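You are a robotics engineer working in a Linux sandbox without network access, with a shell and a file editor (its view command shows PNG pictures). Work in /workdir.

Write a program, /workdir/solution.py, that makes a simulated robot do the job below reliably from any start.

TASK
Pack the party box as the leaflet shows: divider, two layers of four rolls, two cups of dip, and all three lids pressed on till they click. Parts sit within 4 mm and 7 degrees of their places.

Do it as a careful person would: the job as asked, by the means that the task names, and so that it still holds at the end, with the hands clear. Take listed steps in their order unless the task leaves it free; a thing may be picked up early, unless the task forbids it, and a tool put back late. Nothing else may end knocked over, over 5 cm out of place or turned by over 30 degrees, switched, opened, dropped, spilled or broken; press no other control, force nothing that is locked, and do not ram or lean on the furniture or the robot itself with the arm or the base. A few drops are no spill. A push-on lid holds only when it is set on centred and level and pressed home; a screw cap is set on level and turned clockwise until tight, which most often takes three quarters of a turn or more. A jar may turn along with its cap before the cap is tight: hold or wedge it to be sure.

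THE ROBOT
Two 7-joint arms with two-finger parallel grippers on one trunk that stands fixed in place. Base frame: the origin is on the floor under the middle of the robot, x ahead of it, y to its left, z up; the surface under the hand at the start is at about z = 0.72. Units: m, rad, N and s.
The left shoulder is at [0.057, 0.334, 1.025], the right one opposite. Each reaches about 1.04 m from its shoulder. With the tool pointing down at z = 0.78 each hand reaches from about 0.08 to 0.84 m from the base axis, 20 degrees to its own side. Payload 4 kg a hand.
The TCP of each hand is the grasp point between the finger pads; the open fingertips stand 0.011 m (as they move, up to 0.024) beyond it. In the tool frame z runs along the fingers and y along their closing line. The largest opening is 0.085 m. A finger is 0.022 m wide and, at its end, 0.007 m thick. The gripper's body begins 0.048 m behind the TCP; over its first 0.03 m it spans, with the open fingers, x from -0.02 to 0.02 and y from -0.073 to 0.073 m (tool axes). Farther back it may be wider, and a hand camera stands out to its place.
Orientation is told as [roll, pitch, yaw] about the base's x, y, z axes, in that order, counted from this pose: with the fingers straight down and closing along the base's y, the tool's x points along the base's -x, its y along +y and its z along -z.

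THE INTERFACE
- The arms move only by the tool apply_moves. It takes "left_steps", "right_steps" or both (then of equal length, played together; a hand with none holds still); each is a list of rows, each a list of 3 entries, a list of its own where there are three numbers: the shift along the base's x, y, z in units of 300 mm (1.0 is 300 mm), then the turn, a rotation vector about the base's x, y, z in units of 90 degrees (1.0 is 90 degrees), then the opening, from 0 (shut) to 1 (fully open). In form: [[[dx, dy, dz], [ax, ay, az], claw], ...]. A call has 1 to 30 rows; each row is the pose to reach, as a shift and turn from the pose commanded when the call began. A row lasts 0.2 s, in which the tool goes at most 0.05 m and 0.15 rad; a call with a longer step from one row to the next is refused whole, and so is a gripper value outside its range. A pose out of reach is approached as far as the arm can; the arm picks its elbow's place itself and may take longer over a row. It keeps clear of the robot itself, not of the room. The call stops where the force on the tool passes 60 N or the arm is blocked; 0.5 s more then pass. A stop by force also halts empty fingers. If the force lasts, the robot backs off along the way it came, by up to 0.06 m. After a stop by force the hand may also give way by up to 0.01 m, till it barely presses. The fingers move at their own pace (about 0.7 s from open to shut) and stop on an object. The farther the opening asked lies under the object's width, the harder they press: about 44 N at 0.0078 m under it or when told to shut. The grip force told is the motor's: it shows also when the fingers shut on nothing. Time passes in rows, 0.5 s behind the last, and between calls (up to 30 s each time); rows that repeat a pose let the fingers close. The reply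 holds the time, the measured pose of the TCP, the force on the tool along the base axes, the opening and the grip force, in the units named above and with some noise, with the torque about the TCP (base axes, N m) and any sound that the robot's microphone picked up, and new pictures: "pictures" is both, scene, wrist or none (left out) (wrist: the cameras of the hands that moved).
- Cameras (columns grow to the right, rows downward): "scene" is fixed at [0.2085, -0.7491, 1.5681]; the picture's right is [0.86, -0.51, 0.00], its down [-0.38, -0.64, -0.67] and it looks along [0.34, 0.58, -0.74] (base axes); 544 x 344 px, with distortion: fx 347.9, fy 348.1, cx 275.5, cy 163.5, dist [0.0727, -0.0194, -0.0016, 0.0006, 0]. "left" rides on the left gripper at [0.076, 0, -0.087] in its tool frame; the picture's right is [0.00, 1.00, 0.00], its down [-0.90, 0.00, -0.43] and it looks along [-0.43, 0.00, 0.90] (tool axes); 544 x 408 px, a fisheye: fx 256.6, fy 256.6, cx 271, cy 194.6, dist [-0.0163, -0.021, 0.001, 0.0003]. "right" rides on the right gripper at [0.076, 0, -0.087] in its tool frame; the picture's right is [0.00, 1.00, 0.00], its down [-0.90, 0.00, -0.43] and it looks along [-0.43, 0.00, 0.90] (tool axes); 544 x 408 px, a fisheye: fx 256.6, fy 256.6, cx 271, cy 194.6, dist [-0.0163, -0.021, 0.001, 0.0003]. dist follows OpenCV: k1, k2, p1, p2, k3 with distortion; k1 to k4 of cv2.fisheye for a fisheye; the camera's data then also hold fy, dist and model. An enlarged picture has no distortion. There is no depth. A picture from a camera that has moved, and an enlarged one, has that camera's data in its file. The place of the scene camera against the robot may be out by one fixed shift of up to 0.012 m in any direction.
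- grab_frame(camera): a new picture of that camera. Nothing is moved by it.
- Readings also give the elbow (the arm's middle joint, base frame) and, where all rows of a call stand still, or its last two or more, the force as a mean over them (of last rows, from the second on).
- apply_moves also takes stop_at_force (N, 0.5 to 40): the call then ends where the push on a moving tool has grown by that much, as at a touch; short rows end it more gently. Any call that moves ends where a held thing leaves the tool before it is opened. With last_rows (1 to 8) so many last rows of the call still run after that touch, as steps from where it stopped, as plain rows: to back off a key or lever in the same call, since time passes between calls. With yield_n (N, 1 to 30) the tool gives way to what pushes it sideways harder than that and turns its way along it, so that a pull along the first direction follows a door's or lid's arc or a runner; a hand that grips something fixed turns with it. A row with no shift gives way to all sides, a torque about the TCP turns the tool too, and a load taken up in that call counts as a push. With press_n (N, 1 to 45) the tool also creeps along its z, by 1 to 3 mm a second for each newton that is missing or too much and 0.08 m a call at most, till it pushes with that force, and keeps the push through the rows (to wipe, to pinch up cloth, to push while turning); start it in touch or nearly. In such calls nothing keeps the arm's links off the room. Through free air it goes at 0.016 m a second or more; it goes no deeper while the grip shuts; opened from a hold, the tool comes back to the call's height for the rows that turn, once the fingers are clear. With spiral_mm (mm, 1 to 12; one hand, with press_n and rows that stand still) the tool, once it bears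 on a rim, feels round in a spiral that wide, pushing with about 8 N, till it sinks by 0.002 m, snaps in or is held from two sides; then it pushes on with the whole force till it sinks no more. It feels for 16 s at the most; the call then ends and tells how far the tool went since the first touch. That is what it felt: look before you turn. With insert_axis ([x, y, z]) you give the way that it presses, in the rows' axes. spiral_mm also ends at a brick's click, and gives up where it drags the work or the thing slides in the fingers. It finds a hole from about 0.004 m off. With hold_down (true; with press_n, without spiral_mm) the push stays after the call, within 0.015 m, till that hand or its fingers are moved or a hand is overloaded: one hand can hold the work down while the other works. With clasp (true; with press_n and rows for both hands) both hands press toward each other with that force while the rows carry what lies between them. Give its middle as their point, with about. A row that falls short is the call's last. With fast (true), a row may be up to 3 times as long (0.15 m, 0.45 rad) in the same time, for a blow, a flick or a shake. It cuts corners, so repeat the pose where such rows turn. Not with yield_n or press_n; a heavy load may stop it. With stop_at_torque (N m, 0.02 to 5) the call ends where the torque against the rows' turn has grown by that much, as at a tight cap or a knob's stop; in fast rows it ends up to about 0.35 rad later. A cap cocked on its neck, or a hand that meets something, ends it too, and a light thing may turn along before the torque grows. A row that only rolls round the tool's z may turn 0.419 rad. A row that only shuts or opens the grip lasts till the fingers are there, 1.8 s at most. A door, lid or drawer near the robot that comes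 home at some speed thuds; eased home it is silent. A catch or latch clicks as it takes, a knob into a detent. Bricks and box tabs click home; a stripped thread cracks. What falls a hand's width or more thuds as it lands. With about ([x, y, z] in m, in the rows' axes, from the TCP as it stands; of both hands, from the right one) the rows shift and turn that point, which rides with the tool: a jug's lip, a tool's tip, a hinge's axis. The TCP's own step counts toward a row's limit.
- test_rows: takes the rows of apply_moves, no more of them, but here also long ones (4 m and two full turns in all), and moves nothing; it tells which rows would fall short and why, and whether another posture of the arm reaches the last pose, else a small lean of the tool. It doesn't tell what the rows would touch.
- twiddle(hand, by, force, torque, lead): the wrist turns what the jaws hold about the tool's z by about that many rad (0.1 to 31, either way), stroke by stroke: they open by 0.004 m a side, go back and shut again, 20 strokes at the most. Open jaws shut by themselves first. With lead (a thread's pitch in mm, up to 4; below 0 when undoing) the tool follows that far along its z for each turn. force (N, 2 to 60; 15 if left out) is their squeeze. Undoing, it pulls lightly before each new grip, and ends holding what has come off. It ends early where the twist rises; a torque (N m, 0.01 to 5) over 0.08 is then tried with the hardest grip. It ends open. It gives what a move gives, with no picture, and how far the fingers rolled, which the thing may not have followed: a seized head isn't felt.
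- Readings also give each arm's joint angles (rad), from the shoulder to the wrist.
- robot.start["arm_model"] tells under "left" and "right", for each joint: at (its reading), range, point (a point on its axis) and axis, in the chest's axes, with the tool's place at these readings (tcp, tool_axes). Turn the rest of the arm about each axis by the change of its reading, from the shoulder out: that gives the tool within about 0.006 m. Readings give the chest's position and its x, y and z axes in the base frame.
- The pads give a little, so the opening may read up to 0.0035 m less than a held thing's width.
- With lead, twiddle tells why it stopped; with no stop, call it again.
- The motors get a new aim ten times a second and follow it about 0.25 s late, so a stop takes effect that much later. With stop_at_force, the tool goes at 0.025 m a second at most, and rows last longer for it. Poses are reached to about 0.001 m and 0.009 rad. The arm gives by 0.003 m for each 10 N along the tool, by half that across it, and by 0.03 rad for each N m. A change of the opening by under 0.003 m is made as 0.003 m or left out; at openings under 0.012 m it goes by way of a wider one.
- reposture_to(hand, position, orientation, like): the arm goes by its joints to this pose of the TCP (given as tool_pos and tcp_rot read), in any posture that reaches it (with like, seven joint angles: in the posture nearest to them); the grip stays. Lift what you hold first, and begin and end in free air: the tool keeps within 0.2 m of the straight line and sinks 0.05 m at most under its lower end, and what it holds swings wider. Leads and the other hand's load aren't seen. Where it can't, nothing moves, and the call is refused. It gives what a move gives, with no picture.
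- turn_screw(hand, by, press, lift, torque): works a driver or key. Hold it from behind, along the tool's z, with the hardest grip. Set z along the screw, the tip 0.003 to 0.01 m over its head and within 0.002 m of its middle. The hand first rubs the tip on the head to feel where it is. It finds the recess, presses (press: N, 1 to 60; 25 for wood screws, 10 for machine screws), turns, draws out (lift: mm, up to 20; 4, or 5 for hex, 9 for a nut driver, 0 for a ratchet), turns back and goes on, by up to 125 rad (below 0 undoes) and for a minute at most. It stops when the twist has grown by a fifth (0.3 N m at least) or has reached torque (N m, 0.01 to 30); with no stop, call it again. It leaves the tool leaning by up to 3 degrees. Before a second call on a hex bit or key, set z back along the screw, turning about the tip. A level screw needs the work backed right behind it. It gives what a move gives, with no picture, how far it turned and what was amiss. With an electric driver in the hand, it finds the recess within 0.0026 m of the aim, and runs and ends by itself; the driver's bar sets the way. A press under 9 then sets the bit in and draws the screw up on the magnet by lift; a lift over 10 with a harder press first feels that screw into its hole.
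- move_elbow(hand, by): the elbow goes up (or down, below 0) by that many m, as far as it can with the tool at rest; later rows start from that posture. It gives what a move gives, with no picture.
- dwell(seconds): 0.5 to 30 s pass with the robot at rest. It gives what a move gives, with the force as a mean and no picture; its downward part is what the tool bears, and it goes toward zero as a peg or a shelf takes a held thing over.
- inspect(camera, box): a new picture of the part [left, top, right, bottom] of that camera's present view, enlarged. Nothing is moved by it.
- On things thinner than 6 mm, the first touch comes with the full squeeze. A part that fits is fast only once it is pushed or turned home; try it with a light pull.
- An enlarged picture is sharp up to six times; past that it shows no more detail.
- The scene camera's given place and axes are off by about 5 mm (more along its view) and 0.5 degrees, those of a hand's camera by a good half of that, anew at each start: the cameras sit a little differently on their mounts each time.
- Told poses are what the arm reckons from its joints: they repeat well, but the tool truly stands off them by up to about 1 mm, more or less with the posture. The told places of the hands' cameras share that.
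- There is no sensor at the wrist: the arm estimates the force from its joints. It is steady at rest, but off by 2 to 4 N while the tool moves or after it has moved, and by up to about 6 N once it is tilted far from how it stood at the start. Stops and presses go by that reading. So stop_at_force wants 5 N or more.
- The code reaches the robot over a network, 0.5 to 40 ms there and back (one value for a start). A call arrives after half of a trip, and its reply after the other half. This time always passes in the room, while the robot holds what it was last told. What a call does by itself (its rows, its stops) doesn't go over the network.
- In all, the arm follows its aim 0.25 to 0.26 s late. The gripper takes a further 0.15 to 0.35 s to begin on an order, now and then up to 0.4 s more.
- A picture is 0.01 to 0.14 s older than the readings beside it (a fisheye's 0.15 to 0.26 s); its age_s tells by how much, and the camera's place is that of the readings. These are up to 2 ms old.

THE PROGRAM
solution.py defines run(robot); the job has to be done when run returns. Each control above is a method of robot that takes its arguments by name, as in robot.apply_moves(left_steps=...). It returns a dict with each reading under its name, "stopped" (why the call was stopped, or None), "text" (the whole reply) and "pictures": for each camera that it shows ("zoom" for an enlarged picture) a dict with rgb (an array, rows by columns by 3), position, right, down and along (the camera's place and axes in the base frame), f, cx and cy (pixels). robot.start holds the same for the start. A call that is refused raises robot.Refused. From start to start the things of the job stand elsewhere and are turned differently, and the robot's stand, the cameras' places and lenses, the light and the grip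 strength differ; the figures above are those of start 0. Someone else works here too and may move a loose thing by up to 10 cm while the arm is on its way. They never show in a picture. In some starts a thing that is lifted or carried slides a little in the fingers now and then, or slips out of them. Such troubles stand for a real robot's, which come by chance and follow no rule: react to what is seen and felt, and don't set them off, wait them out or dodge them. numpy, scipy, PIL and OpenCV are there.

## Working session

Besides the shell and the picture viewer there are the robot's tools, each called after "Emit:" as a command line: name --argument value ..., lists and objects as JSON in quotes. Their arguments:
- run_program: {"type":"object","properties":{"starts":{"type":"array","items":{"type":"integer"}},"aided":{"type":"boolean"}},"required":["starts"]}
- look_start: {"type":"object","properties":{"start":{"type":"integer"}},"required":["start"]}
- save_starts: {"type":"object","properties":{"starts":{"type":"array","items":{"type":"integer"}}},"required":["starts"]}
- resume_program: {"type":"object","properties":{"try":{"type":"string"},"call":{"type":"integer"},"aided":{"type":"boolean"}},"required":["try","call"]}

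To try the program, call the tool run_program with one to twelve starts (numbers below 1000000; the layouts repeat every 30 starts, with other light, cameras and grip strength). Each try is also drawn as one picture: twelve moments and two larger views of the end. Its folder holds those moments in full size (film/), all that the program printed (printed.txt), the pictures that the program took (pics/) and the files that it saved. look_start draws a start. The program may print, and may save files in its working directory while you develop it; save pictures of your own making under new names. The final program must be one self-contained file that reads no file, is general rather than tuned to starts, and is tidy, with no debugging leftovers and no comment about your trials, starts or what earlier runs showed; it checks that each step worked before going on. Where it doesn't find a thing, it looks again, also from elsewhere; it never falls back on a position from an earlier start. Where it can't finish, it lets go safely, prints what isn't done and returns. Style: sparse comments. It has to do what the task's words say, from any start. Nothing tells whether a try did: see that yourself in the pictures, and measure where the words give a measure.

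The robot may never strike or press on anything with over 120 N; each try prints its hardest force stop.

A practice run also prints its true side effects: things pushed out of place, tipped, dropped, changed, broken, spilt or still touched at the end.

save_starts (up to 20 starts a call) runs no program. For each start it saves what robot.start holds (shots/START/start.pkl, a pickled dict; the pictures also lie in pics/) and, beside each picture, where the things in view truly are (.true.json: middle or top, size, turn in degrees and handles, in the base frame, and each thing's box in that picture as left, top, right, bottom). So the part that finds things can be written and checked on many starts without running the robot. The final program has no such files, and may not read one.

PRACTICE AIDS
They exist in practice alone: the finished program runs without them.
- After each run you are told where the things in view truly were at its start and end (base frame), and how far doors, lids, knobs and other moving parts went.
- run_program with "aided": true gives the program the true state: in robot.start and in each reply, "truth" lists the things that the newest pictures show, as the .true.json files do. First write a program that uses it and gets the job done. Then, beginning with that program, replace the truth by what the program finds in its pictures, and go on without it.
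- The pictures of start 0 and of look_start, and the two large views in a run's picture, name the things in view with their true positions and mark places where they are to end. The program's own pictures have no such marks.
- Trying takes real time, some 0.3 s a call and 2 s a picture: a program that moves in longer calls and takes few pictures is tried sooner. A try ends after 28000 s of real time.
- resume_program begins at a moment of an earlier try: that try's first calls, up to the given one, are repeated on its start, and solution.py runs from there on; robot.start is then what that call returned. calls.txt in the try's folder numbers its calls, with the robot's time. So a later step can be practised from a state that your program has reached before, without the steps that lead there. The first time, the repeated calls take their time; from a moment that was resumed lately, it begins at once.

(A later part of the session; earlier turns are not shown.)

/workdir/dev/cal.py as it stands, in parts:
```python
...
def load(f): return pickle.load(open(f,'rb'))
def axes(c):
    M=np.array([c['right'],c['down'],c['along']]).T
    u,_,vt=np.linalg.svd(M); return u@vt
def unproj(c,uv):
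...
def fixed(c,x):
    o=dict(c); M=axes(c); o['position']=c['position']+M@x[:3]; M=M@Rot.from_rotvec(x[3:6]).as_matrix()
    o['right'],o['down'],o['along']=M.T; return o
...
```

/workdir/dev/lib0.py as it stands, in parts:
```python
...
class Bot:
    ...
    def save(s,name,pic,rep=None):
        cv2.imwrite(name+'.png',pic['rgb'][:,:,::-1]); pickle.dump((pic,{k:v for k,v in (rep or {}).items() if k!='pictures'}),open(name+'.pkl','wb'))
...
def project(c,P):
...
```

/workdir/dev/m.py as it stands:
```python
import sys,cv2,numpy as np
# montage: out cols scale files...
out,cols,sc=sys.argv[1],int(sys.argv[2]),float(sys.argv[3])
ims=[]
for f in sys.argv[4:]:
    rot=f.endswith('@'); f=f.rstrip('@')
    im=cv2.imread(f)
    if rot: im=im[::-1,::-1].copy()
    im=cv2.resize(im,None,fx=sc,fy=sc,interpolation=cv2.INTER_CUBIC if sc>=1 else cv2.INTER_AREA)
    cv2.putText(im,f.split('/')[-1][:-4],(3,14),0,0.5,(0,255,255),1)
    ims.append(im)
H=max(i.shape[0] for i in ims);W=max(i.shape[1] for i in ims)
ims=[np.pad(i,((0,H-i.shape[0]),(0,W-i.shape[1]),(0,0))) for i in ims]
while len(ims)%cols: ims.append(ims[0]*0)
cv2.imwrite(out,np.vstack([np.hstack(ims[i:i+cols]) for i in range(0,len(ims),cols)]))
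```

```bash
cd /workdir/runs/006_start0; head -20 printed.txt; cat calls.txt | tail -14
```

```text
7.0 [0.5768, -0.1451, 0.8998] [-0.002, 0.0, -0.002]
8.1 [0.5768, -0.1451, 0.8998] [-0.002, 0.0, -0.002]
9.1 [0.5768, -0.1451, 0.8998] [-0.002, 0.0, -0.002]
10.2 [0.5768, -0.1451, 0.8998] [-0.002, 0.0, -0.002]
0 [0.5768, -0.1451, 0.8998] [-0.002, 0.0, -0.002] [0.23, 0.703, -0.204, 1.337, 0.147, 1.117, 2.69] [6.283, -0.873] [-1.0, 1.3, -0.1]
1 [0.5771, -0.1452, 0.8998] [0.0, 0.001, 0.787] [-0.127, 0.908, -0.99, 1.316, 0.75, 1.306, 3.061] [6.283, -0.175] [-0.6, 1.6, 0.8]
2 [0.5758, -0.1444, 0.8997] [-0.002, 0.0, 1.106] [-0.148, 1.478, -2.004, 1.325, 1.587, 2.012, 3.056] [6.109, 0.0] [-0.5, 2.0, 0.3]
3 [0.5757, -0.1455, 0.8994] [-0.002, -0.002, -1.245] [-0.218, 1.164, -1.482, 1.319, 1.157, 1.593, 0.81] [5.236, -2.269] [-0.2, 2.1, 0.2]
4 [0.576, -0.1452, 0.8996] [0.0, 0.0, -2.03] [-0.213, 1.107, -1.386, 1.319, 1.077, 1.524, 0.059] [4.538, -3.142] [-1.0, 1.4, 0.0]
5 [0.5759, -0.1453, 0.8999] [0.0, 0.0, -2.822] [-0.197, 1.037, -1.26, 1.319, 0.972, 1.443, -0.679] [3.665, -3.84] [-0.9, 0.9, -1.2]
6 [0.5989, -0.1448, 0.8499] [-0.002, -0.004, -0.463] [-0.202, 1.295, -1.517, 1.29, 1.295, 1.597, 1.595] [5.934, -1.396] [-1.6, 1.6, 0.2]
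7 [0.5988, -0.1451, 1.0001] [-0.002, -0.003, -0.464] [-0.14, 1.066, -1.539, 1.035, 1.119, 1.798, 1.74] [5.236, -1.396] [-1.0, 2.1, 0.1]
8 [0.6591, -0.1448, 0.8995] [-0.001, -0.004, -0.463] [-0.094, 1.23, -1.445, 0.939, 1.229, 1.674, 1.838] [5.585, -1.222] [-0.2, 1.5, -0.8]
9 [0.599, -0.0699, 0.8993] [-0.002, 0.002, -0.461] [-0.012, 1.206, -1.454, 1.087, 1.194, 1.642, 1.614] [5.76, -1.396] [-1.1, 2.1, 0.9]
10 [0.5985, -0.2202, 0.8999] [-0.002, 0.002, -0.461] [-0.358, 1.189, -1.518, 1.309, 1.187, 1.623, 1.73] [6.109, -1.396] [-0.8, 3.1, 0.1]
11 [0.559, -0.1453, 0.8999] [0.204, -0.387, -0.502] [-0.314, 1.04, -1.482, 1.857, 1.524, 1.33, 1.112] [4.189, -1.92] [1.5, 2.0, -1.3]
12 [0.5987, -0.1452, 0.9] [0.392, 0.19, -0.424] [-0.471, 1.346, -1.691, 1.384, 1.112, 1.377, 1.742] [6.109, -1.396] [0.7, 3.7, 0.0]
13 [0.5991, -0.1452, 0.8997] [-0.393, -0.19, -0.421] [0.141, 1.148, -1.155, 1.0, 1.225, 1.852, 1.681] [5.061, -1.396] [0.5, 0.7, -0.2]
STOPPED stopped in row 5 (left hand): the arm was blocked (upper arm on something outside); the commanded pose is now the measured one
clock: 62.9
52 49.6 s grab_frame
53 49.7 s inspect
54 52.2 s apply_moves
55 52.2 s grab_frame
56 52.3 s inspect
57 54.6 s apply_moves
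58 58.6 s apply_moves
59 60.6 s apply_moves
60 62.9 s apply_moves
61 63.0 s grab_frame
62 63.0 s inspect
63 63.0 s inspect
64 67.0 s apply_moves
65 67.0 s inspect
```

View /workdir/runs/006_start0/film.png

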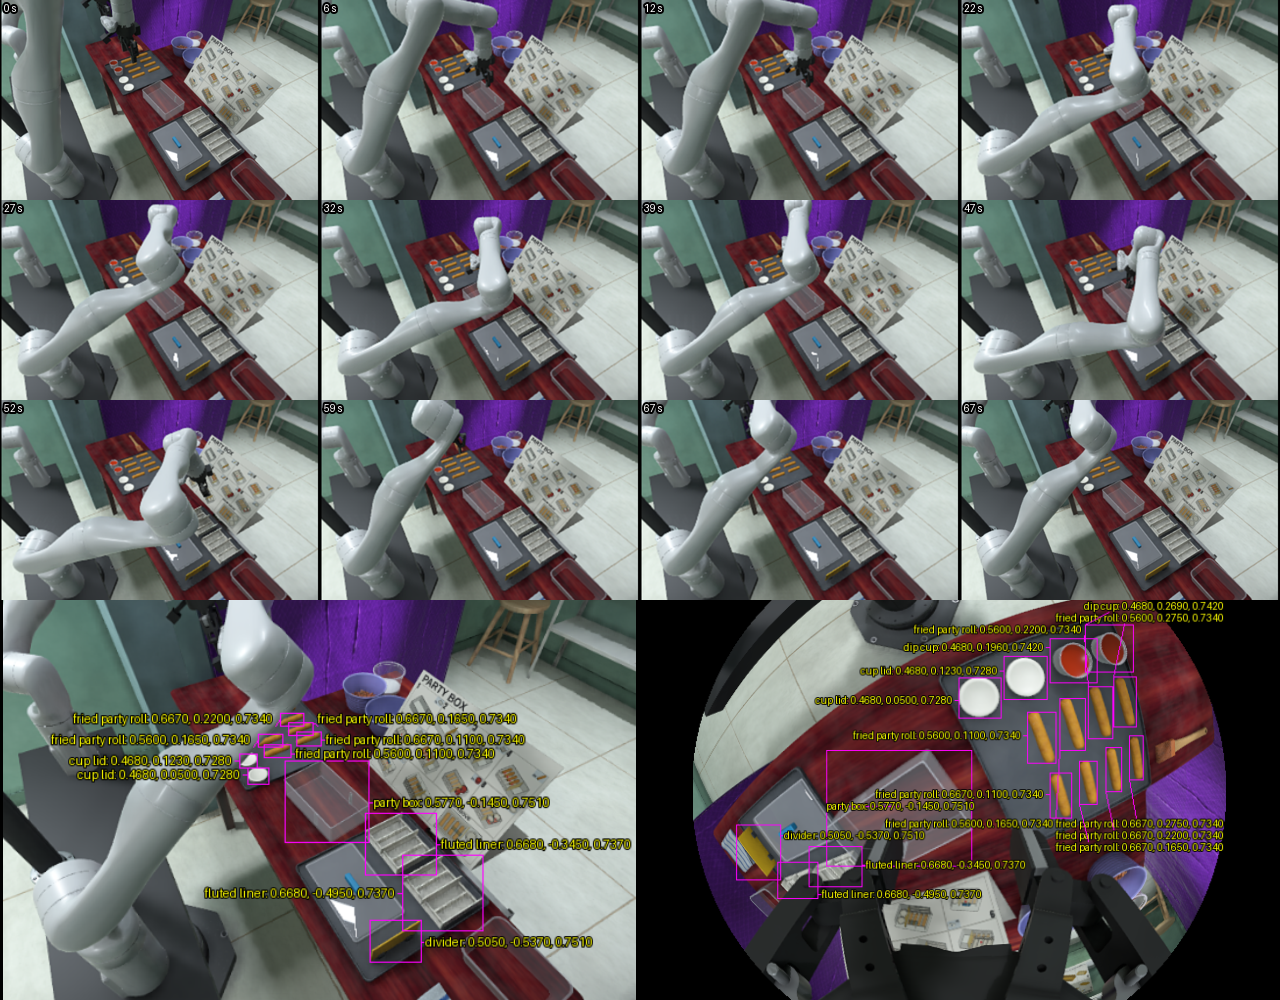

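```bash
cd /workdir; python3 dev/m.py /tmp/a.png 3 1 shots/0/pics/000_scene.png shots/1/pics/000_scene.png shots/7/pics/000_scene.png shots/0/pics/000_left.png shots/27/pics/000_left.png shots/7/pics/000_left.png  runs/006_start0/fp.png shots/26/pics/000_left.png shots/14/pics/000_left.png; python3 - <<'E'
import pickle
for s in range(30):
    d=pickle.load(open(f'/workdir/shots/{s}/start.pkl','rb')); print(s,d['pictures']['scene']['position'],d['left_joint angles'],d['left_elbow'],d['right_joint angles'],d['right_elbow'])
E
```

```text
0 [ 0.2085 -0.7491  1.5681] [-0.625, 0.756, -1.538, 1.517, 0.752, 1.588, 2.255] [0.283, 0.505, 1.336] [0.382, 0.396, -0.276, 1.367, 0.108, 1.395, 2.484] [0.2119, -0.275, 1.4139]
1 [ 0.115  -1.0418  1.4143] [-0.005, 0.319, -0.634, 1.473, 0.188, 1.412, 2.508] [0.189, 0.3369, 1.425] [-0.771, 0.665, -1.508, 1.6, 0.667, 1.506, 2.374] [0.2349, -0.516, 1.3601]
2 [ 0.1782 -0.9384  1.3751] [0.654, 0.604, 1.239, 1.613, -0.585, 1.347, -2.48] [0.26, 0.1888, 1.3681] [0.112, 0.623, -0.581, 1.307, 0.339, 1.309, 2.449] [0.3019, -0.3088, 1.3688]
3 [ 0.1654 -0.9133  1.4235] [0.295, 0.754, 1.009, 1.276, -0.627, 1.433, -2.482] [0.3422, 0.2528, 1.3281] [0.756, 0.347, -0.026, 1.522, 0.009, 1.274, 2.36] [0.1682, -0.236, 1.4211]
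4 [ 0.23   -0.7994  1.6026] [-0.471, 0.436, -1.007, 1.407, 0.367, 1.496, 2.623] [0.2099, 0.416, 1.4079] [-0.419, 0.552, -1.107, 1.415, 0.49, 1.47, 2.466] [0.2539, -0.4259, 1.386]
5 [0.1417 0.3086 1.6815] [-0.258, 0.51, -0.766, 1.58, 0.374, 1.204, 2.559] [0.2531, 0.388, 1.394] [-0.332, 0.672, -0.934, 1.396, 0.541, 1.339, 2.524] [0.3021, -0.4211, 1.357]
6 [ 0.1806 -0.9867  1.4481] [-0.093, 0.466, -0.641, 1.337, 0.278, 1.424, 2.608] [0.2439, 0.3541, 1.402] [-0.265, 0.497, -0.885, 1.361, 0.38, 1.457, 2.541] [0.2481, -0.3889, 1.3969]
7 [ 0.1537 -0.8323  1.4085] [0.457, 0.382, 0.934, 1.632, -0.316, 1.29, -2.611] [0.2081, 0.2661, 1.413] [0.759, 0.372, -0.03, 1.571, 0.01, 1.197, 2.351] [0.175, -0.2279, 1.4169]
8 [ 0.0163 -1.1769  1.7297] [-0.291, 0.517, -0.887, 1.463, 0.403, 1.351, 2.524] [0.2529, 0.3959, 1.393] [-0.094, 0.339, -0.752, 1.491, 0.232, 1.403, 2.473] [0.1939, -0.3499, 1.4229]
9 [ 0.2935 -0.8639  1.5551] [-0.253, 0.49, -0.74, 1.576, 0.344, 1.21, 2.59] [0.246, 0.3851, 1.398] [-0.157, 0.312, -0.773, 1.538, 0.22, 1.381, 2.508] [0.183, -0.357, 1.427]
10 [-0.0869  0.3878  1.5729] [-0.654, 0.461, -1.169, 1.532, 0.428, 1.431, 2.606] [0.1982, 0.4481, 1.4039] [0.049, 0.37, -0.654, 1.408, 0.225, 1.436, 2.442] [0.2089, -0.3289, 1.4189]
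11 [-0.0738  0.3803  1.5609] [-0.503, 0.466, -1.03, 1.511, 0.405, 1.391, 2.588] [0.2169, 0.4261, 1.4031] [-0.192, 0.539, -0.845, 1.37, 0.4, 1.407, 2.496] [0.267, -0.3781, 1.3881]
12 [ 0.1147 -0.8816  1.5291] [-0.592, 0.469, -0.948, 1.421, 0.379, 1.442, 2.789] [0.2099, 0.44, 1.402] [0.159, 0.394, -0.553, 1.41, 0.208, 1.393, 2.428] [0.2182, -0.3111, 1.4139]
13 [ 0.3082 -0.8109  1.5589] [-0.173, 0.276, -0.372, 1.595, 0.103, 1.29, 2.925] [0.1699, 0.3551, 1.4301] [0.108, 0.607, -0.545, 1.346, 0.314, 1.272, 2.477] [0.2971, -0.3109, 1.3719]
14 [ 0.1225 -1.2155  1.6738] [-0.274, 0.374, -0.658, 1.501, 0.229, 1.346, 2.738] [0.2019, 0.377, 1.418] [-0.101, 0.543, -0.731, 1.382, 0.361, 1.353, 2.508] [0.2719, -0.359, 1.387]
15 [ 0.0519 -1.3021  1.5545] [-0.258, 0.332, -0.92, 1.503, 0.264, 1.436, 2.473] [0.1861, 0.3711, 1.4241] [-0.48, 0.618, -1.016, 1.55, 0.541, 1.279, 2.532] [0.2681, -0.448, 1.3711]
16 [-0.1528  0.3336  1.4999] [-0.555, 0.576, -1.173, 1.592, 0.543, 1.34, 2.452] [0.246, 0.4558, 1.3809] [-0.08, 0.559, -0.721, 1.379, 0.365, 1.337, 2.496] [0.2782, -0.354, 1.384]
17 [ 0.1059 -0.8229  1.4917] [2.297, -0.81, 1.368, 1.491, 0.812, 1.772, 2.332] [0.2669, 0.5479, 1.32] [0.148, 0.599, -0.56, 1.192, 0.309, 1.431, 2.471] [0.293, -0.3021, 1.374]
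18 [0.0165 0.4574 1.5539] [-0.564, 0.663, -1.122, 1.482, 0.6, 1.372, 2.548] [0.2701, 0.4732, 1.36] [0.0, 0.372, -0.71, 1.421, 0.241, 1.436, 2.433] [0.2089, -0.337, 1.418]
19 [-0.0065  0.4319  1.5951] [-0.609, 0.454, -1.126, 1.511, 0.412, 1.435, 2.609] [0.2022, 0.4399, 1.4051] [0.103, 0.609, -0.606, 1.253, 0.339, 1.377, 2.454] [0.2968, -0.3119, 1.3717]
20 [ 0.1659 -1.0102  1.367 ] [-0.192, 0.482, -0.702, 1.503, 0.319, 1.272, 2.592] [0.2469, 0.373, 1.3991] [-0.483, 0.548, -1.189, 1.395, 0.506, 1.529, 2.473] [0.246, -0.438, 1.3871]
21 [-0.0942  0.3075  1.5869] [-0.476, 0.609, -1.004, 1.539, 0.527, 1.285, 2.543] [0.266, 0.446, 1.3731] [-0.058, 0.339, -0.723, 1.461, 0.223, 1.424, 2.475] [0.1951, -0.345, 1.423]
22 [ 0.1934 -0.7908  1.6164] [-0.063, 0.37, -0.754, 1.492, 0.255, 1.379, 2.435] [0.2069, 0.3459, 1.419] [-0.171, 0.305, -0.778, 1.541, 0.216, 1.382, 2.517] [0.1789, -0.3582, 1.4271]
23 [ 0.175  -1.3191  1.5629] [-0.197, 0.627, -0.911, 1.452, 0.499, 1.307, 2.391] [0.296, 0.3851, 1.3691] [-0.19, 0.572, -0.836, 1.454, 0.429, 1.306, 2.464] [0.278, -0.38, 1.3812]
24 [ 0.0431 -0.8564  1.4419] [-0.817, 0.634, -1.504, 1.607, 0.634, 1.501, 2.417] [0.2181, 0.516, 1.3681] [0.656, 0.302, -0.117, 1.525, 0.035, 1.316, 2.365] [0.162, -0.258, 1.427]
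25 [ 0.2841 -0.7186  1.5897] [-0.768, 0.482, -1.297, 1.553, 0.466, 1.459, 2.592] [0.1899, 0.4691, 1.4001] [0.632, 0.311, -0.15, 1.55, 0.047, 1.283, 2.353] [0.1659, -0.2592, 1.4258]
26 [-0.0058  0.3699  1.4899] [-0.127, 0.508, -0.681, 1.45, 0.323, 1.297, 2.562] [0.2579, 0.3619, 1.3949] [-0.403, 0.737, -1.011, 1.347, 0.618, 1.384, 2.546] [0.313, -0.4472, 1.3399]
27 [ 0.1289 -0.7173  1.6077] [-0.007, 0.616, 0.749, 1.292, -0.412, 1.386, -2.409] [0.3059, 0.339, 1.3659] [0.791, 0.346, -0.012, 1.354, 0.003, 1.44, 2.339] [0.1639, -0.232, 1.421]
28 [ 0.1649 -1.2119  1.6314] [0.616, 0.548, 1.047, 1.447, -0.473, 1.417, -2.704] [0.2468, 0.2081, 1.3809] [-0.024, 0.346, -0.674, 1.515, 0.218, 1.354, 2.475] [0.199, -0.34, 1.422]
29 [-0.1126  0.2403  1.587 ] [0.239, 0.34, -0.389, 1.368, 0.127, 1.457, 2.517] [0.195, 0.3032, 1.4219] [-0.564, 0.578, -1.288, 1.436, 0.552, 1.534, 2.445] [0.2451, -0.458, 1.3811]
```

View /tmp/a.png

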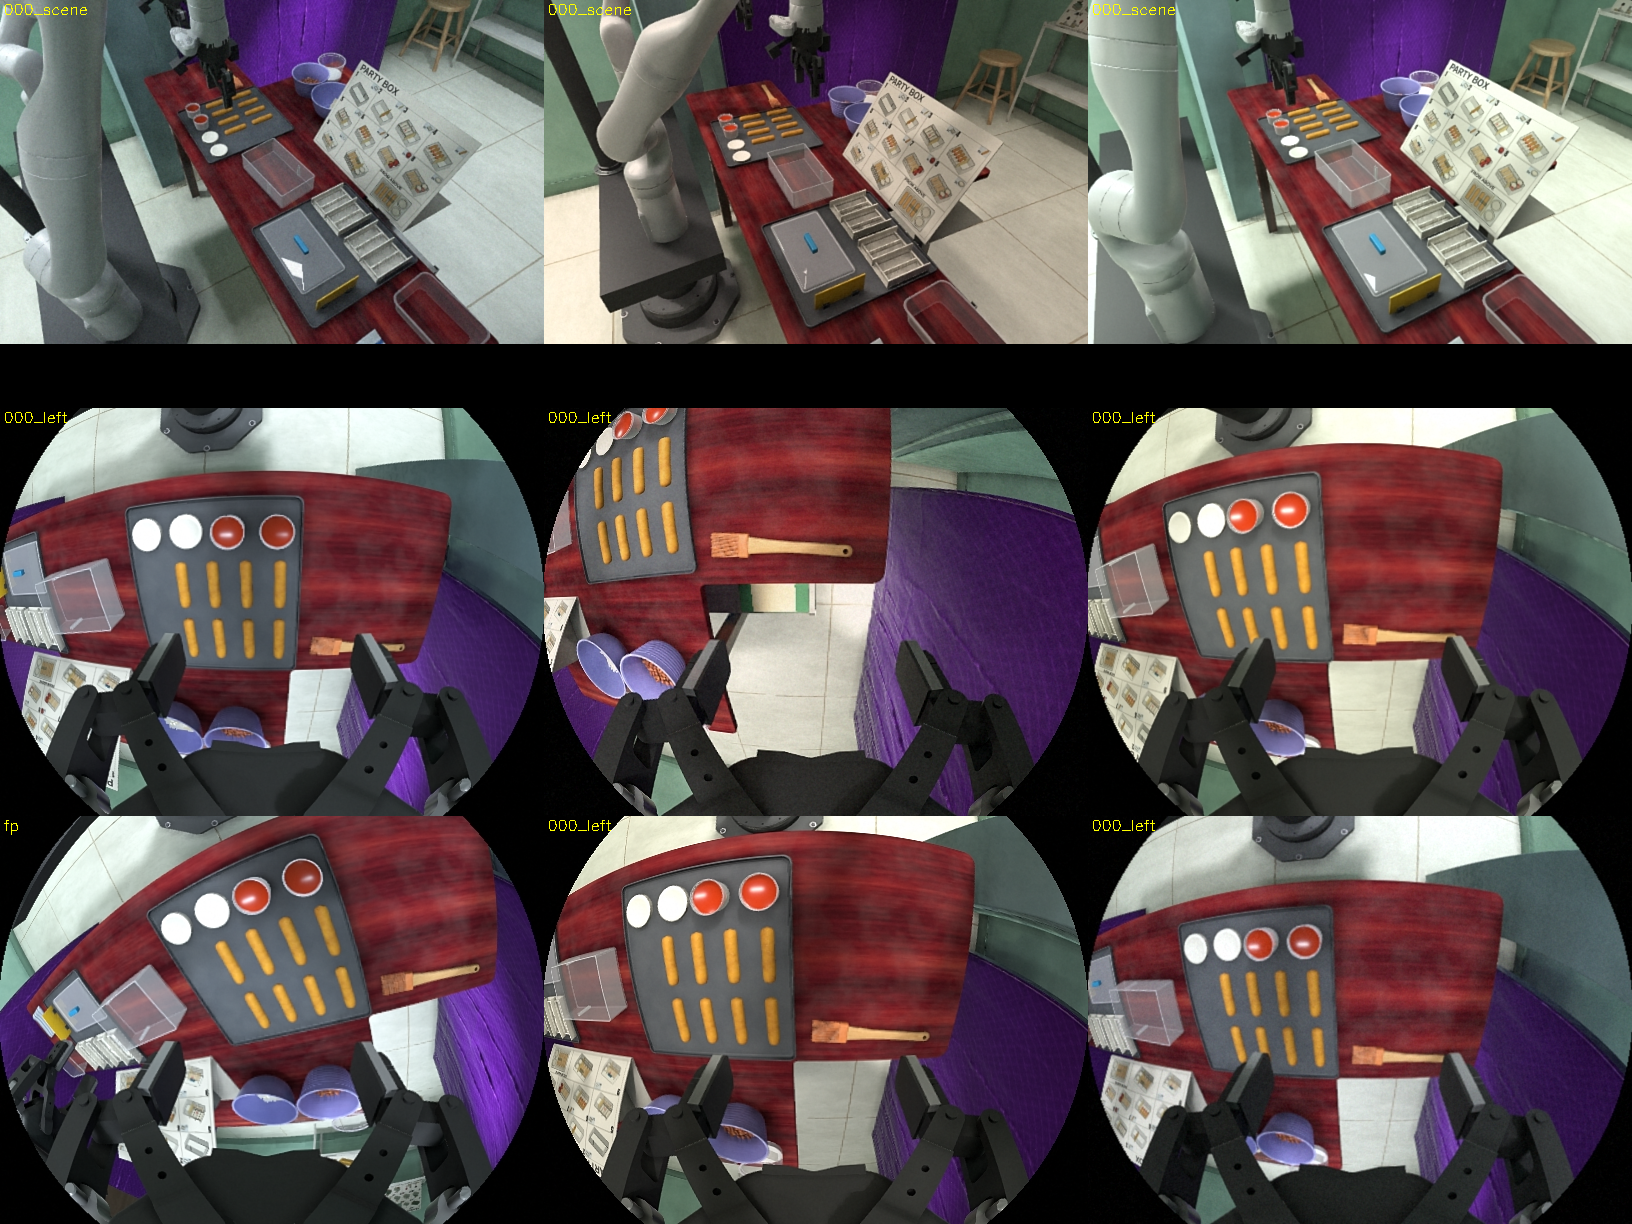

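```bash
cd /workdir; cat > dev/cal2.py <<'E'
import sys; sys.path.insert(0,'/workdir/dev')
from cal import *
from scipy.ndimage import map_coordinates, gaussian_filter1d
def rect(a,b,z,step=0.004,cut=0.008):
    P=[];N=[]
    for s in(-1,1):
        for t in np.arange(-a+cut,a-cut+1e-6,step): P.append([t,s*b,z]);N.append([0,s,0])
        for t in np.arange(-b+cut,b-cut+1e-6,step): P.append([s*a,t,z]);N.append([s,0,0])
    return np.array(P),np.array(N,float)
def Rz(a): return Rot.from_euler('z',a).as_matrix()
def proj(c,P): return project(c,P.reshape(-1,3)).reshape(*P.shape[:-1],2)-0.5
def prof(c,g,P,N,offs):
    T=np.cross(N,[0,0,1]); Q=P[:,None,None]+N[:,None,None]*offs[None,:,None,None]+T[:,None,None]*np.linspace(-.0015,.0015,5)[None,None,:,None]
    uv=proj(c,Q); return map_coordinates(g,[uv[...,1],uv[...,0]],order=1,cval=np.nan).mean(2)
def ridge(c,g,P,N,w,hw=0.001):
    d=1e-4; offs=np.arange(-w-0.003,w+0.003+1e-9,d); I=prof(c,g,P,N,offs); ok=np.isfinite(I).all(1); I=np.nan_to_num(I)
    G=gaussian_filter1d(I,3,axis=1,order=1); k=int(round(hw/d))
    up=np.roll(G,k,1); dn=-np.roll(G,-k,1); S=np.sqrt(np.maximum(up,0)*np.maximum(dn,0)); S[:,abs(offs)>w]=0
    j=S.argmax(1); n=np.arange(len(j)); s=S[n,j]
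    def peak(A,j0):
        J=j0[:,None]+np.arange(-6,7); J=J[n,A[n[:,None],J].argmax(1)]; a,b,cc=A[n,J-1],A[n,J],A[n,J+1]
        return offs[J]+d*np.clip(0.5*(a-cc)/np.minimum(a-2*b+cc,-1e-9),-1,1)
    j=np.clip(j,20,len(offs)-21); t0,t1=peak(G,j-k),peak(-G,j+k)
    return (t0+t1)/2,ok&(s>0.8),t1-t0
def fitall(cs,x,box,free,ws=(0.006,0.003,0.0012,0.0008),verbose=True):
    q=np.r_[x,box]; P0,N0=rect(0.1015,0.0615,0)
    def pts(q): return (P0+N0*(abs(N0[:,:1])*q[10]+abs(N0[:,1:2])*q[11]))@Rz(q[8]).T+[q[6],q[7],q[9]],N0@Rz(q[8]).T
    for w in ws:
        obs=[]; P,N=pts(q)
        for c in cs:
            f=fixed(c,q); t,ok,wd=ridge(f,c['rgb'][:,:,1:].mean(2),P,N,w)
            uv=proj(f,P+N*t[:,None]); T=np.cross(N,[0,0,1]); e=proj(f,P+N*t[:,None]+T*1e-3)-uv; n=np.c_[e[:,1],-e[:,0]]; n/=np.linalg.norm(n,axis=1,keepdims=True)
            sc=np.einsum('ij,ij->i',proj(f,P+N*(t[:,None]+1e-3))-uv,n); obs.append((ok,uv[ok],(n/sc[:,None])[ok],np.median(wd[ok])))
        def res(v,split=False):
            qq=q.copy(); qq[free]=v; P,_=pts(qq)
            r=[np.einsum('ij,ij->i',proj(fixed(c,qq),P[o[0]])-o[1],o[2]) for c,o in zip(cs,obs)]
            return r if split else np.concatenate(r)
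        r=least_squares(res,q[free],loss='cauchy',f_scale=max(0.2,w*200),x_scale=1e-3); q[free]=r.x
    if verbose: print('mount',np.round(q[:3]*1e3,2),np.round(np.degrees(q[3:6]),3),'box',np.round(q[6:8]*1e3,2),np.round(np.degrees(q[8]),2),np.round(q[9:]*1e3,2),'med',np.round([np.median(abs(a)) for a in res(r.x,True)],2),'w',np.round(obs[0][3]*1e3,2))
    return q
if __name__=='__main__':
  D='/workdir/runs/006_start0/'
  b0=[0.577,-0.145,np.radians(-84),0.782,0,0]
  for suf in('','_z'):
    cs=[load(D+f'c{k}{suf}.pkl')[0] for k in range(14)]
    q=fitall(cs,np.zeros(6),b0,list(range(12)))
    if suf: np.save('/workdir/dev/x006.npy',q[:6])
    for c in cs: fitall([c],q[:6],q[6:],[6,7,8,9],ws=(0.002,0.001))
    fitall(cs[:6],np.zeros(6),np.r_[b0[:4],q[10:]],list(range(9)))
    fitall(cs[6:11],np.zeros(6),np.r_[b0[:4],q[10:]],list(range(9)))
  for i in range(4): fitall([load(D+f's{i}.pkl')[0]],q[:6],q[6:],[6,7,8,9],ws=(0.003,0.001))
E
python3 dev/cal2.py | sed 's/mount.*box/box/;' | cut -c1-150 | head -0; python3 dev/cal2.py | awk 'NR%17==1||NR%17==16||NR%17==0{print;next}{sub(/mount.*box/,"box");print}'
```

```text
mount [0.44 0.75 3.13] [0.194 0.191 0.1  ] box [ 577.4  -145.81] -83.64 [ 7.8144e+02  9.0000e-02 -0.0000e+00] med [0.26 0.13 0.32 0.13 0.04 0.17 0.05 0.09 0.1  0.08 0.08 0.05 0.25 0.38] w 2.51
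box [ 577.19 -146.18] -83.7 [ 7.8154e+02  9.0000e-02 -0.0000e+00] med [0.07] w 2.52
box [ 577.29 -145.73] -83.64 [ 7.8137e+02  9.0000e-02 -0.0000e+00] med [0.05] w 2.48
box [ 577.81 -145.86] -83.56 [ 7.8128e+02  9.0000e-02 -0.0000e+00] med [0.12] w 2.46
box [ 577.53 -145.73] -83.65 [ 7.8165e+02  9.0000e-02 -0.0000e+00] med [0.05] w 2.43
box [ 577.37 -145.78] -83.65 [ 7.8136e+02  9.0000e-02 -0.0000e+00] med [0.05] w 2.47
box [ 577.2 -145.9] -83.71 [ 7.8114e+02  9.0000e-02 -0.0000e+00] med [0.08] w 2.5
box [ 577.39 -145.78] -83.6 [ 7.8155e+02  9.0000e-02 -0.0000e+00] med [0.03] w 2.23
box [ 577.53 -145.86] -83.67 [ 7.8113e+02  9.0000e-02 -0.0000e+00] med [0.05] w 2.87
box [ 577.48 -145.75] -83.6 [ 7.8162e+02  9.0000e-02 -0.0000e+00] med [0.05] w 2.34
box [ 577.51 -145.84] -83.6 [ 7.8147e+02  9.0000e-02 -0.0000e+00] med [0.03] w 2.42
box [ 577.28 -145.75] -83.65 [ 7.8161e+02  9.0000e-02 -0.0000e+00] med [0.03] w 2.53
box [ 577.42 -145.84] -83.62 [ 7.8135e+02  9.0000e-02 -0.0000e+00] med [0.05] w 2.4
box [ 577.14 -145.62] -83.56 [ 7.812e+02  9.000e-02 -0.000e+00] med [0.04] w 2.5
box [ 577.8  -145.77] -83.65 [ 7.818e+02  9.000e-02 -0.000e+00] med [0.04] w 2.31
mount [-8.11  1.57  2.73] [ 0.24   3.003 -5.631] box [ 577.4  -145.77] -77.32 [ 7.82e+02  9.00e-02 -0.00e+00] med [0.17 0.09 0.31 0.15 0.06 0.13] w 2.51
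mount [-16.02  10.7    7.4 ] [0.214 0.146 0.158] box [ 579.65 -165.42] -83.69 [ 7.82e+02  9.00e-02 -0.00e+00] med [0.04 0.1  0.06 0.05 0.03] w 2.22
mount [0.25 1.01 3.04] [0.268 0.203 0.069] box [ 577.49 -145.86] -83.59 [7.8176e+02 9.0000e-02 9.0000e-02] med [0.23 0.18 0.33 0.17 0.11 0.21 0.03 0.07 0.14 0.06 0.08 0.05 0.19 0.46] w 2.18
box [ 577.39 -146.16] -83.67 [7.8166e+02 9.0000e-02 9.0000e-02] med [0.04] w 2.17
box [ 577.38 -145.71] -83.6 [7.8149e+02 9.0000e-02 9.0000e-02] med [0.02] w 2.19
box [ 577.86 -145.86] -83.51 [7.8146e+02 9.0000e-02 9.0000e-02] med [0.06] w 2.16
box [ 577.66 -145.78] -83.58 [7.8183e+02 9.0000e-02 9.0000e-02] med [0.02] w 2.09
box [ 577.42 -145.82] -83.61 [7.8159e+02 9.0000e-02 9.0000e-02] med [0.05] w 2.11
box [ 577.07 -145.99] -83.67 [7.8127e+02 9.0000e-02 9.0000e-02] med [0.07] w 2.17
box [ 577.5  -145.86] -83.56 [7.8176e+02 9.0000e-02 9.0000e-02] med [0.02] w 2.2
box [ 577.59 -145.85] -83.6 [7.8169e+02 9.0000e-02 9.0000e-02] med [0.02] w 2.08
box [ 577.56 -145.78] -83.58 [7.8211e+02 9.0000e-02 9.0000e-02] med [0.02] w 2.23
box [ 577.55 -145.92] -83.58 [7.8181e+02 9.0000e-02 9.0000e-02] med [0.02] w 2.1
box [ 577.37 -145.85] -83.57 [7.8189e+02 9.0000e-02 9.0000e-02] med [0.02] w 2.29
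box [ 577.41 -145.85] -83.54 [7.8184e+02 9.0000e-02 9.0000e-02] med [0.02] w 2.17
box [ 577.32 -145.73] -83.54 [7.8156e+02 9.0000e-02 9.0000e-02] med [0.02] w 2.23
box [ 578.01 -145.7 ] -83.58 [7.8201e+02 9.0000e-02 9.0000e-02] med [0.04] w 2.2
mount [-11.68   2.15   2.99] [ 0.315  4.154 -8.171] box [ 577.48 -145.77] -74.5 [7.82e+02 9.00e-02 9.00e-02] med [0.12 0.07 0.32 0.19 0.06 0.12] w 2.17
mount [-20.21  12.23   8.29] [0.279 0.17  0.119] box [ 579.39 -169.74] -83.64 [7.82e+02 9.00e-02 9.00e-02] med [0.04 0.03 0.1  0.03 0.02] w 2.2
mount [0.25 1.01 3.04] [0.268 0.203 0.069] box [ 578.32 -146.04] -83.73 [7.8148e+02 9.0000e-02 9.0000e-02] med [0.1] w 2.47
box [ 577.19 -146.35] -83.68 [7.8137e+02 9.0000e-02 9.0000e-02] med [0.1] w 2.5
box [ 577.2  -146.36] -83.68 [7.8146e+02 9.0000e-02 9.0000e-02] med [0.11] w 2.51
box [ 577.2  -146.34] -83.67 [7.8148e+02 9.0000e-02 9.0000e-02] med [0.11] w 2.51
```

```bash
cd /workdir; cat > dev/t2.py <<'E'
import sys; sys.path.insert(0,'dev')
from cal2 import *
D='runs/005_start0/'; x=np.load('dev/x006.npy')
def ray(n,u,v):
    c=fixed(load(D+n+'.pkl')[0],x); return c['position'],axes(c)@unproj(c,[u+.5,v+.5])[0]
def tri(obs):
    A=np.zeros((3,3));b=np.zeros(3);rs=[ray(*o) for o in obs]
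    for o,d in rs: M=np.eye(3)-np.outer(d,d);A+=M;b+=M@o
    P=np.linalg.solve(A,b); return P,[round(np.linalg.norm(np.cross(P-o,d))*1e3,1) for o,d in rs]
def onz(n,u,v,z): o,d=ray(n,u,v); return o+d*(z-o[2])/d[2]
def show(name,obs,org,yaw=0):
    P,e=tri(obs); print(name,np.round((Rz(-yaw)@(P-org))*1e3,1),[float(a) for a in e])
if __name__=='__main__':
  L=np.array([0.668,-0.345,0.724]); a,b,c,d,e,f='v0_liner','v1_liner','v2_liner','v0_linc','v1_linc','v7_liner'
  show('A',[(a,489,103),(b,492,124),(c,466,112),(d,505,238),(e,515,276),(f,148,48)],L)
  show('B',[(a,265,103),(b,267,124),(c,269,112),(d,30,238),(e,29,276),(f,79,221)],L)
  show('C',[(a,41,103),(b,42,124),(c,69,112),(f,20,359)],L)
  show('E',[(a,265,446),(b,266,389),(f,403,317)],L)
  show('rib near',[(a,368,136),(b,371,124),(c,394,119),(d,250,304),(e,256,276),(f,146,128)],L)
  show('rib far',[(a,353,398),(b,357,333),(f,408,209)],L)
  show('bar',[(a,465,130),(b,468,118),(d,454,294),(e,467,262)],L)
  show('bar far',[(a,431,406),(b,438,335)],L)
  show('floor corner',[(d,450,217),(e,470,168)],L)
  for n,u,v in [(d,413,305),(d,272,305),(d,210,305),(d,63,305),(e,436,276),(e,280,276),(e,213,276),(e,62,276)]: print('slope foot',np.round((onz(n,u,v,0.726)-L)*1e3,1))
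  for u in (20,41,240,259): print('w',np.round((onz(d,u,330,0.75 if u<100 else 0.737)-L)*1e3,1))
  B=np.array([0.5775,-0.14585,0.72]); yaw=np.radians(6.42)
  show('rib1 top',[('v2_rib',247,310),('v1_rib',250,272)],B,yaw)
  show('rib2 top',[('v2_rib',309,306),('v1_rib',283,269)],B,yaw)
  for z in (0.764,0.766,0.768):
    print(z,[np.round(Rz(-yaw)@(onz(n,u,v,z)-B)*1e3,1).tolist() for n,u,v in [('v2_rib',237,310),('v2_rib',257,309),('v2_rib',299,306),('v2_rib',318,305),('v2_rib',246,286),('v2_rib',249,336),('v2_rib2',222,360),('v2_rib2',242,360),('v2_rib2',283,354),('v2_rib2',303,354),('v2_rib2',233,376)]])
  # orthophotos
  def ortho(n,org,z,hx,hy,res):
    c=fixed(load(D+n+'.pkl')[0],x); X,Y=np.meshgrid(np.arange(-hx,hx,res),np.arange(-hy,hy,res),indexing='ij')
    uv=proj(c,np.stack([X+org[0],Y+org[1],0*X+z],-1)).astype(np.float32); return cv2.remap(c['rgb'],uv[...,0],uv[...,1],cv2.INTER_CUBIC)
  print('lid')
  for n,u,v in [('v2_lidc',100,306),('v2_lidc',100,330),('v2_lidc',100,349),('v2_lidc',310,150),('v2_lidc',338,150),('v2_lidc',345,150),('v4_lidc',450,199),('v4_lidc',450,206),('v4_lidc',450,226),('v4_lidc',242,450),('v4_lidc',250,450),('v4_lidc',278,450)]:
    print(n,u,v,[np.round(onz(n,u,v,z)[:2]*1e3,1).tolist() for z in (0.724,0.728,0.732)])
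  print('handle',[(np.round(onz('v4_hand',u,v,z)*1e3,1).tolist()) for u,v,z in [(300,203,0.73),(300,203,0.732),(300,365,0.744),(300,365,0.746),(300,365,0.748),(300,285,0.746)]])
E
python3 dev/t2.py; cd runs; python3 ../dev/m.py /tmp/a.png 3 1 005_start0/v2_hand.png 005_start0/v5_hand.png 006_start0/plan_z.png@ 006_start0/fp_z.png 006_start0/fp_z2.png 006_start0/fp_z3.png
```

```text
A [-57.   60.5  26.3] [1.1, 0.6, 0.9, 0.3, 0.1, 0.2]
B [-56.9  -1.1  26.7] [1.0, 0.4, 0.8, 0.2, 0.3, 0.6]
C [-57.3 -62.1  27.8] [0.5, 0.3, 0.4, 0.2]
E [55.3 -1.6 27. ] [0.6, 0.2, 0.5]
rib near [-46.2  29.6  13.6] [0.8, 0.5, 0.6, 0.4, 0.4, 0.5]
rib far [44.6 29.8 13.7] [1.0, 0.5, 0.7]
bar [-48.4  58.   13.4] [0.5, 0.5, 0.4, 0.6]
bar far [47.  57.8 13.2] [0.3, 0.3]
floor corner [-57.2  59.7   3.4] [0.6, 0.6]
slope foot [-44.5  55.5   2. ]
slope foot [-44.5  34.5   2. ]
slope foot [-44.5  25.3   2. ]
slope foot [-44.4   3.5   2. ]
slope foot [-37.1  57.9   2. ]
slope foot [-37.1  35.2   2. ]
slope foot [-37.1  25.5   2. ]
slope foot [-37.1   3.5   2. ]
w [-45.3  -2.6  26. ]
w [-45.3   0.2  26. ]
w [-42.9  28.5  13. ]
w [-42.9  31.2  13. ]
rib1 top [ 57.  -38.6  48.2] [0.2, 0.2]
rib2 top [ 56.9 -32.5  48.3] [0.3, 0.3]
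0.764 [[60.7, -39.4, 44.0], [60.8, -37.4, 44.0], [60.9, -33.2, 44.0], [61.0, -31.3, 44.0], [57.8, -38.3, 44.0], [64.2, -38.5, 44.0], [-55.7, -39.1, 44.0], [-55.5, -37.1, 44.0], [-55.6, -33.0, 44.0], [-55.4, -31.0, 44.0], [-54.0, -38.2, 44.0]]
0.766 [[59.0, -39.5, 46.0], [59.1, -37.5, 46.0], [59.2, -33.4, 46.0], [59.3, -31.5, 46.0], [56.1, -38.4, 46.0], [62.4, -38.5, 46.0], [-56.0, -39.2, 46.0], [-55.7, -37.2, 46.0], [-55.9, -33.2, 46.0], [-55.6, -31.2, 46.0], [-54.3, -38.3, 46.0]]
0.768 [[57.3, -39.6, 48.0], [57.4, -37.6, 48.0], [57.5, -33.5, 48.0], [57.5, -31.7, 48.0], [54.4, -38.5, 48.0], [60.7, -38.6, 48.0], [-56.2, -39.3, 48.0], [-56.0, -37.3, 48.0], [-56.1, -33.3, 48.0], [-55.9, -31.4, 48.0], [-54.6, -38.3, 48.0]]
lid
v2_lidc 100 306 [[569.3, -311.0], [568.1, -308.8], [566.8, -306.6]]
v2_lidc 100 330 [[571.9, -311.6], [570.6, -309.4], [569.3, -307.1]]
v2_lidc 100 349 [[574.0, -312.1], [572.6, -309.8], [571.3, -307.6]]
v2_lidc 310 150 [[553.2, -286.5], [552.3, -284.8], [551.3, -283.1]]
v2_lidc 338 150 [[553.2, -283.8], [552.2, -282.1], [551.3, -280.4]]
v2_lidc 345 150 [[553.2, -283.1], [552.2, -281.4], [551.3, -279.7]]
v4_lidc 450 199 [[439.1, -471.6], [437.0, -471.2], [434.8, -470.7]]
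v4_lidc 450 206 [[440.0, -471.6], [437.8, -471.2], [435.6, -470.7]]
v4_lidc 450 226 [[442.4, -471.7], [440.2, -471.3], [438.0, -470.8]]
v4_lidc 242 450 [[471.6, -496.5], [468.7, -495.6], [465.9, -494.6]]
v4_lidc 250 450 [[471.6, -495.6], [468.7, -494.7], [465.9, -493.7]]
v4_lidc 278 450 [[471.6, -492.5], [468.7, -491.6], [465.9, -490.7]]
handle [[504.5, -382.6, 730.0], [502.7, -383.3, 732.0], [517.4, -384.6, 744.0], [515.2, -385.4, 746.0], [513.1, -386.1, 748.0], [502.4, -386.9, 746.0]]
```

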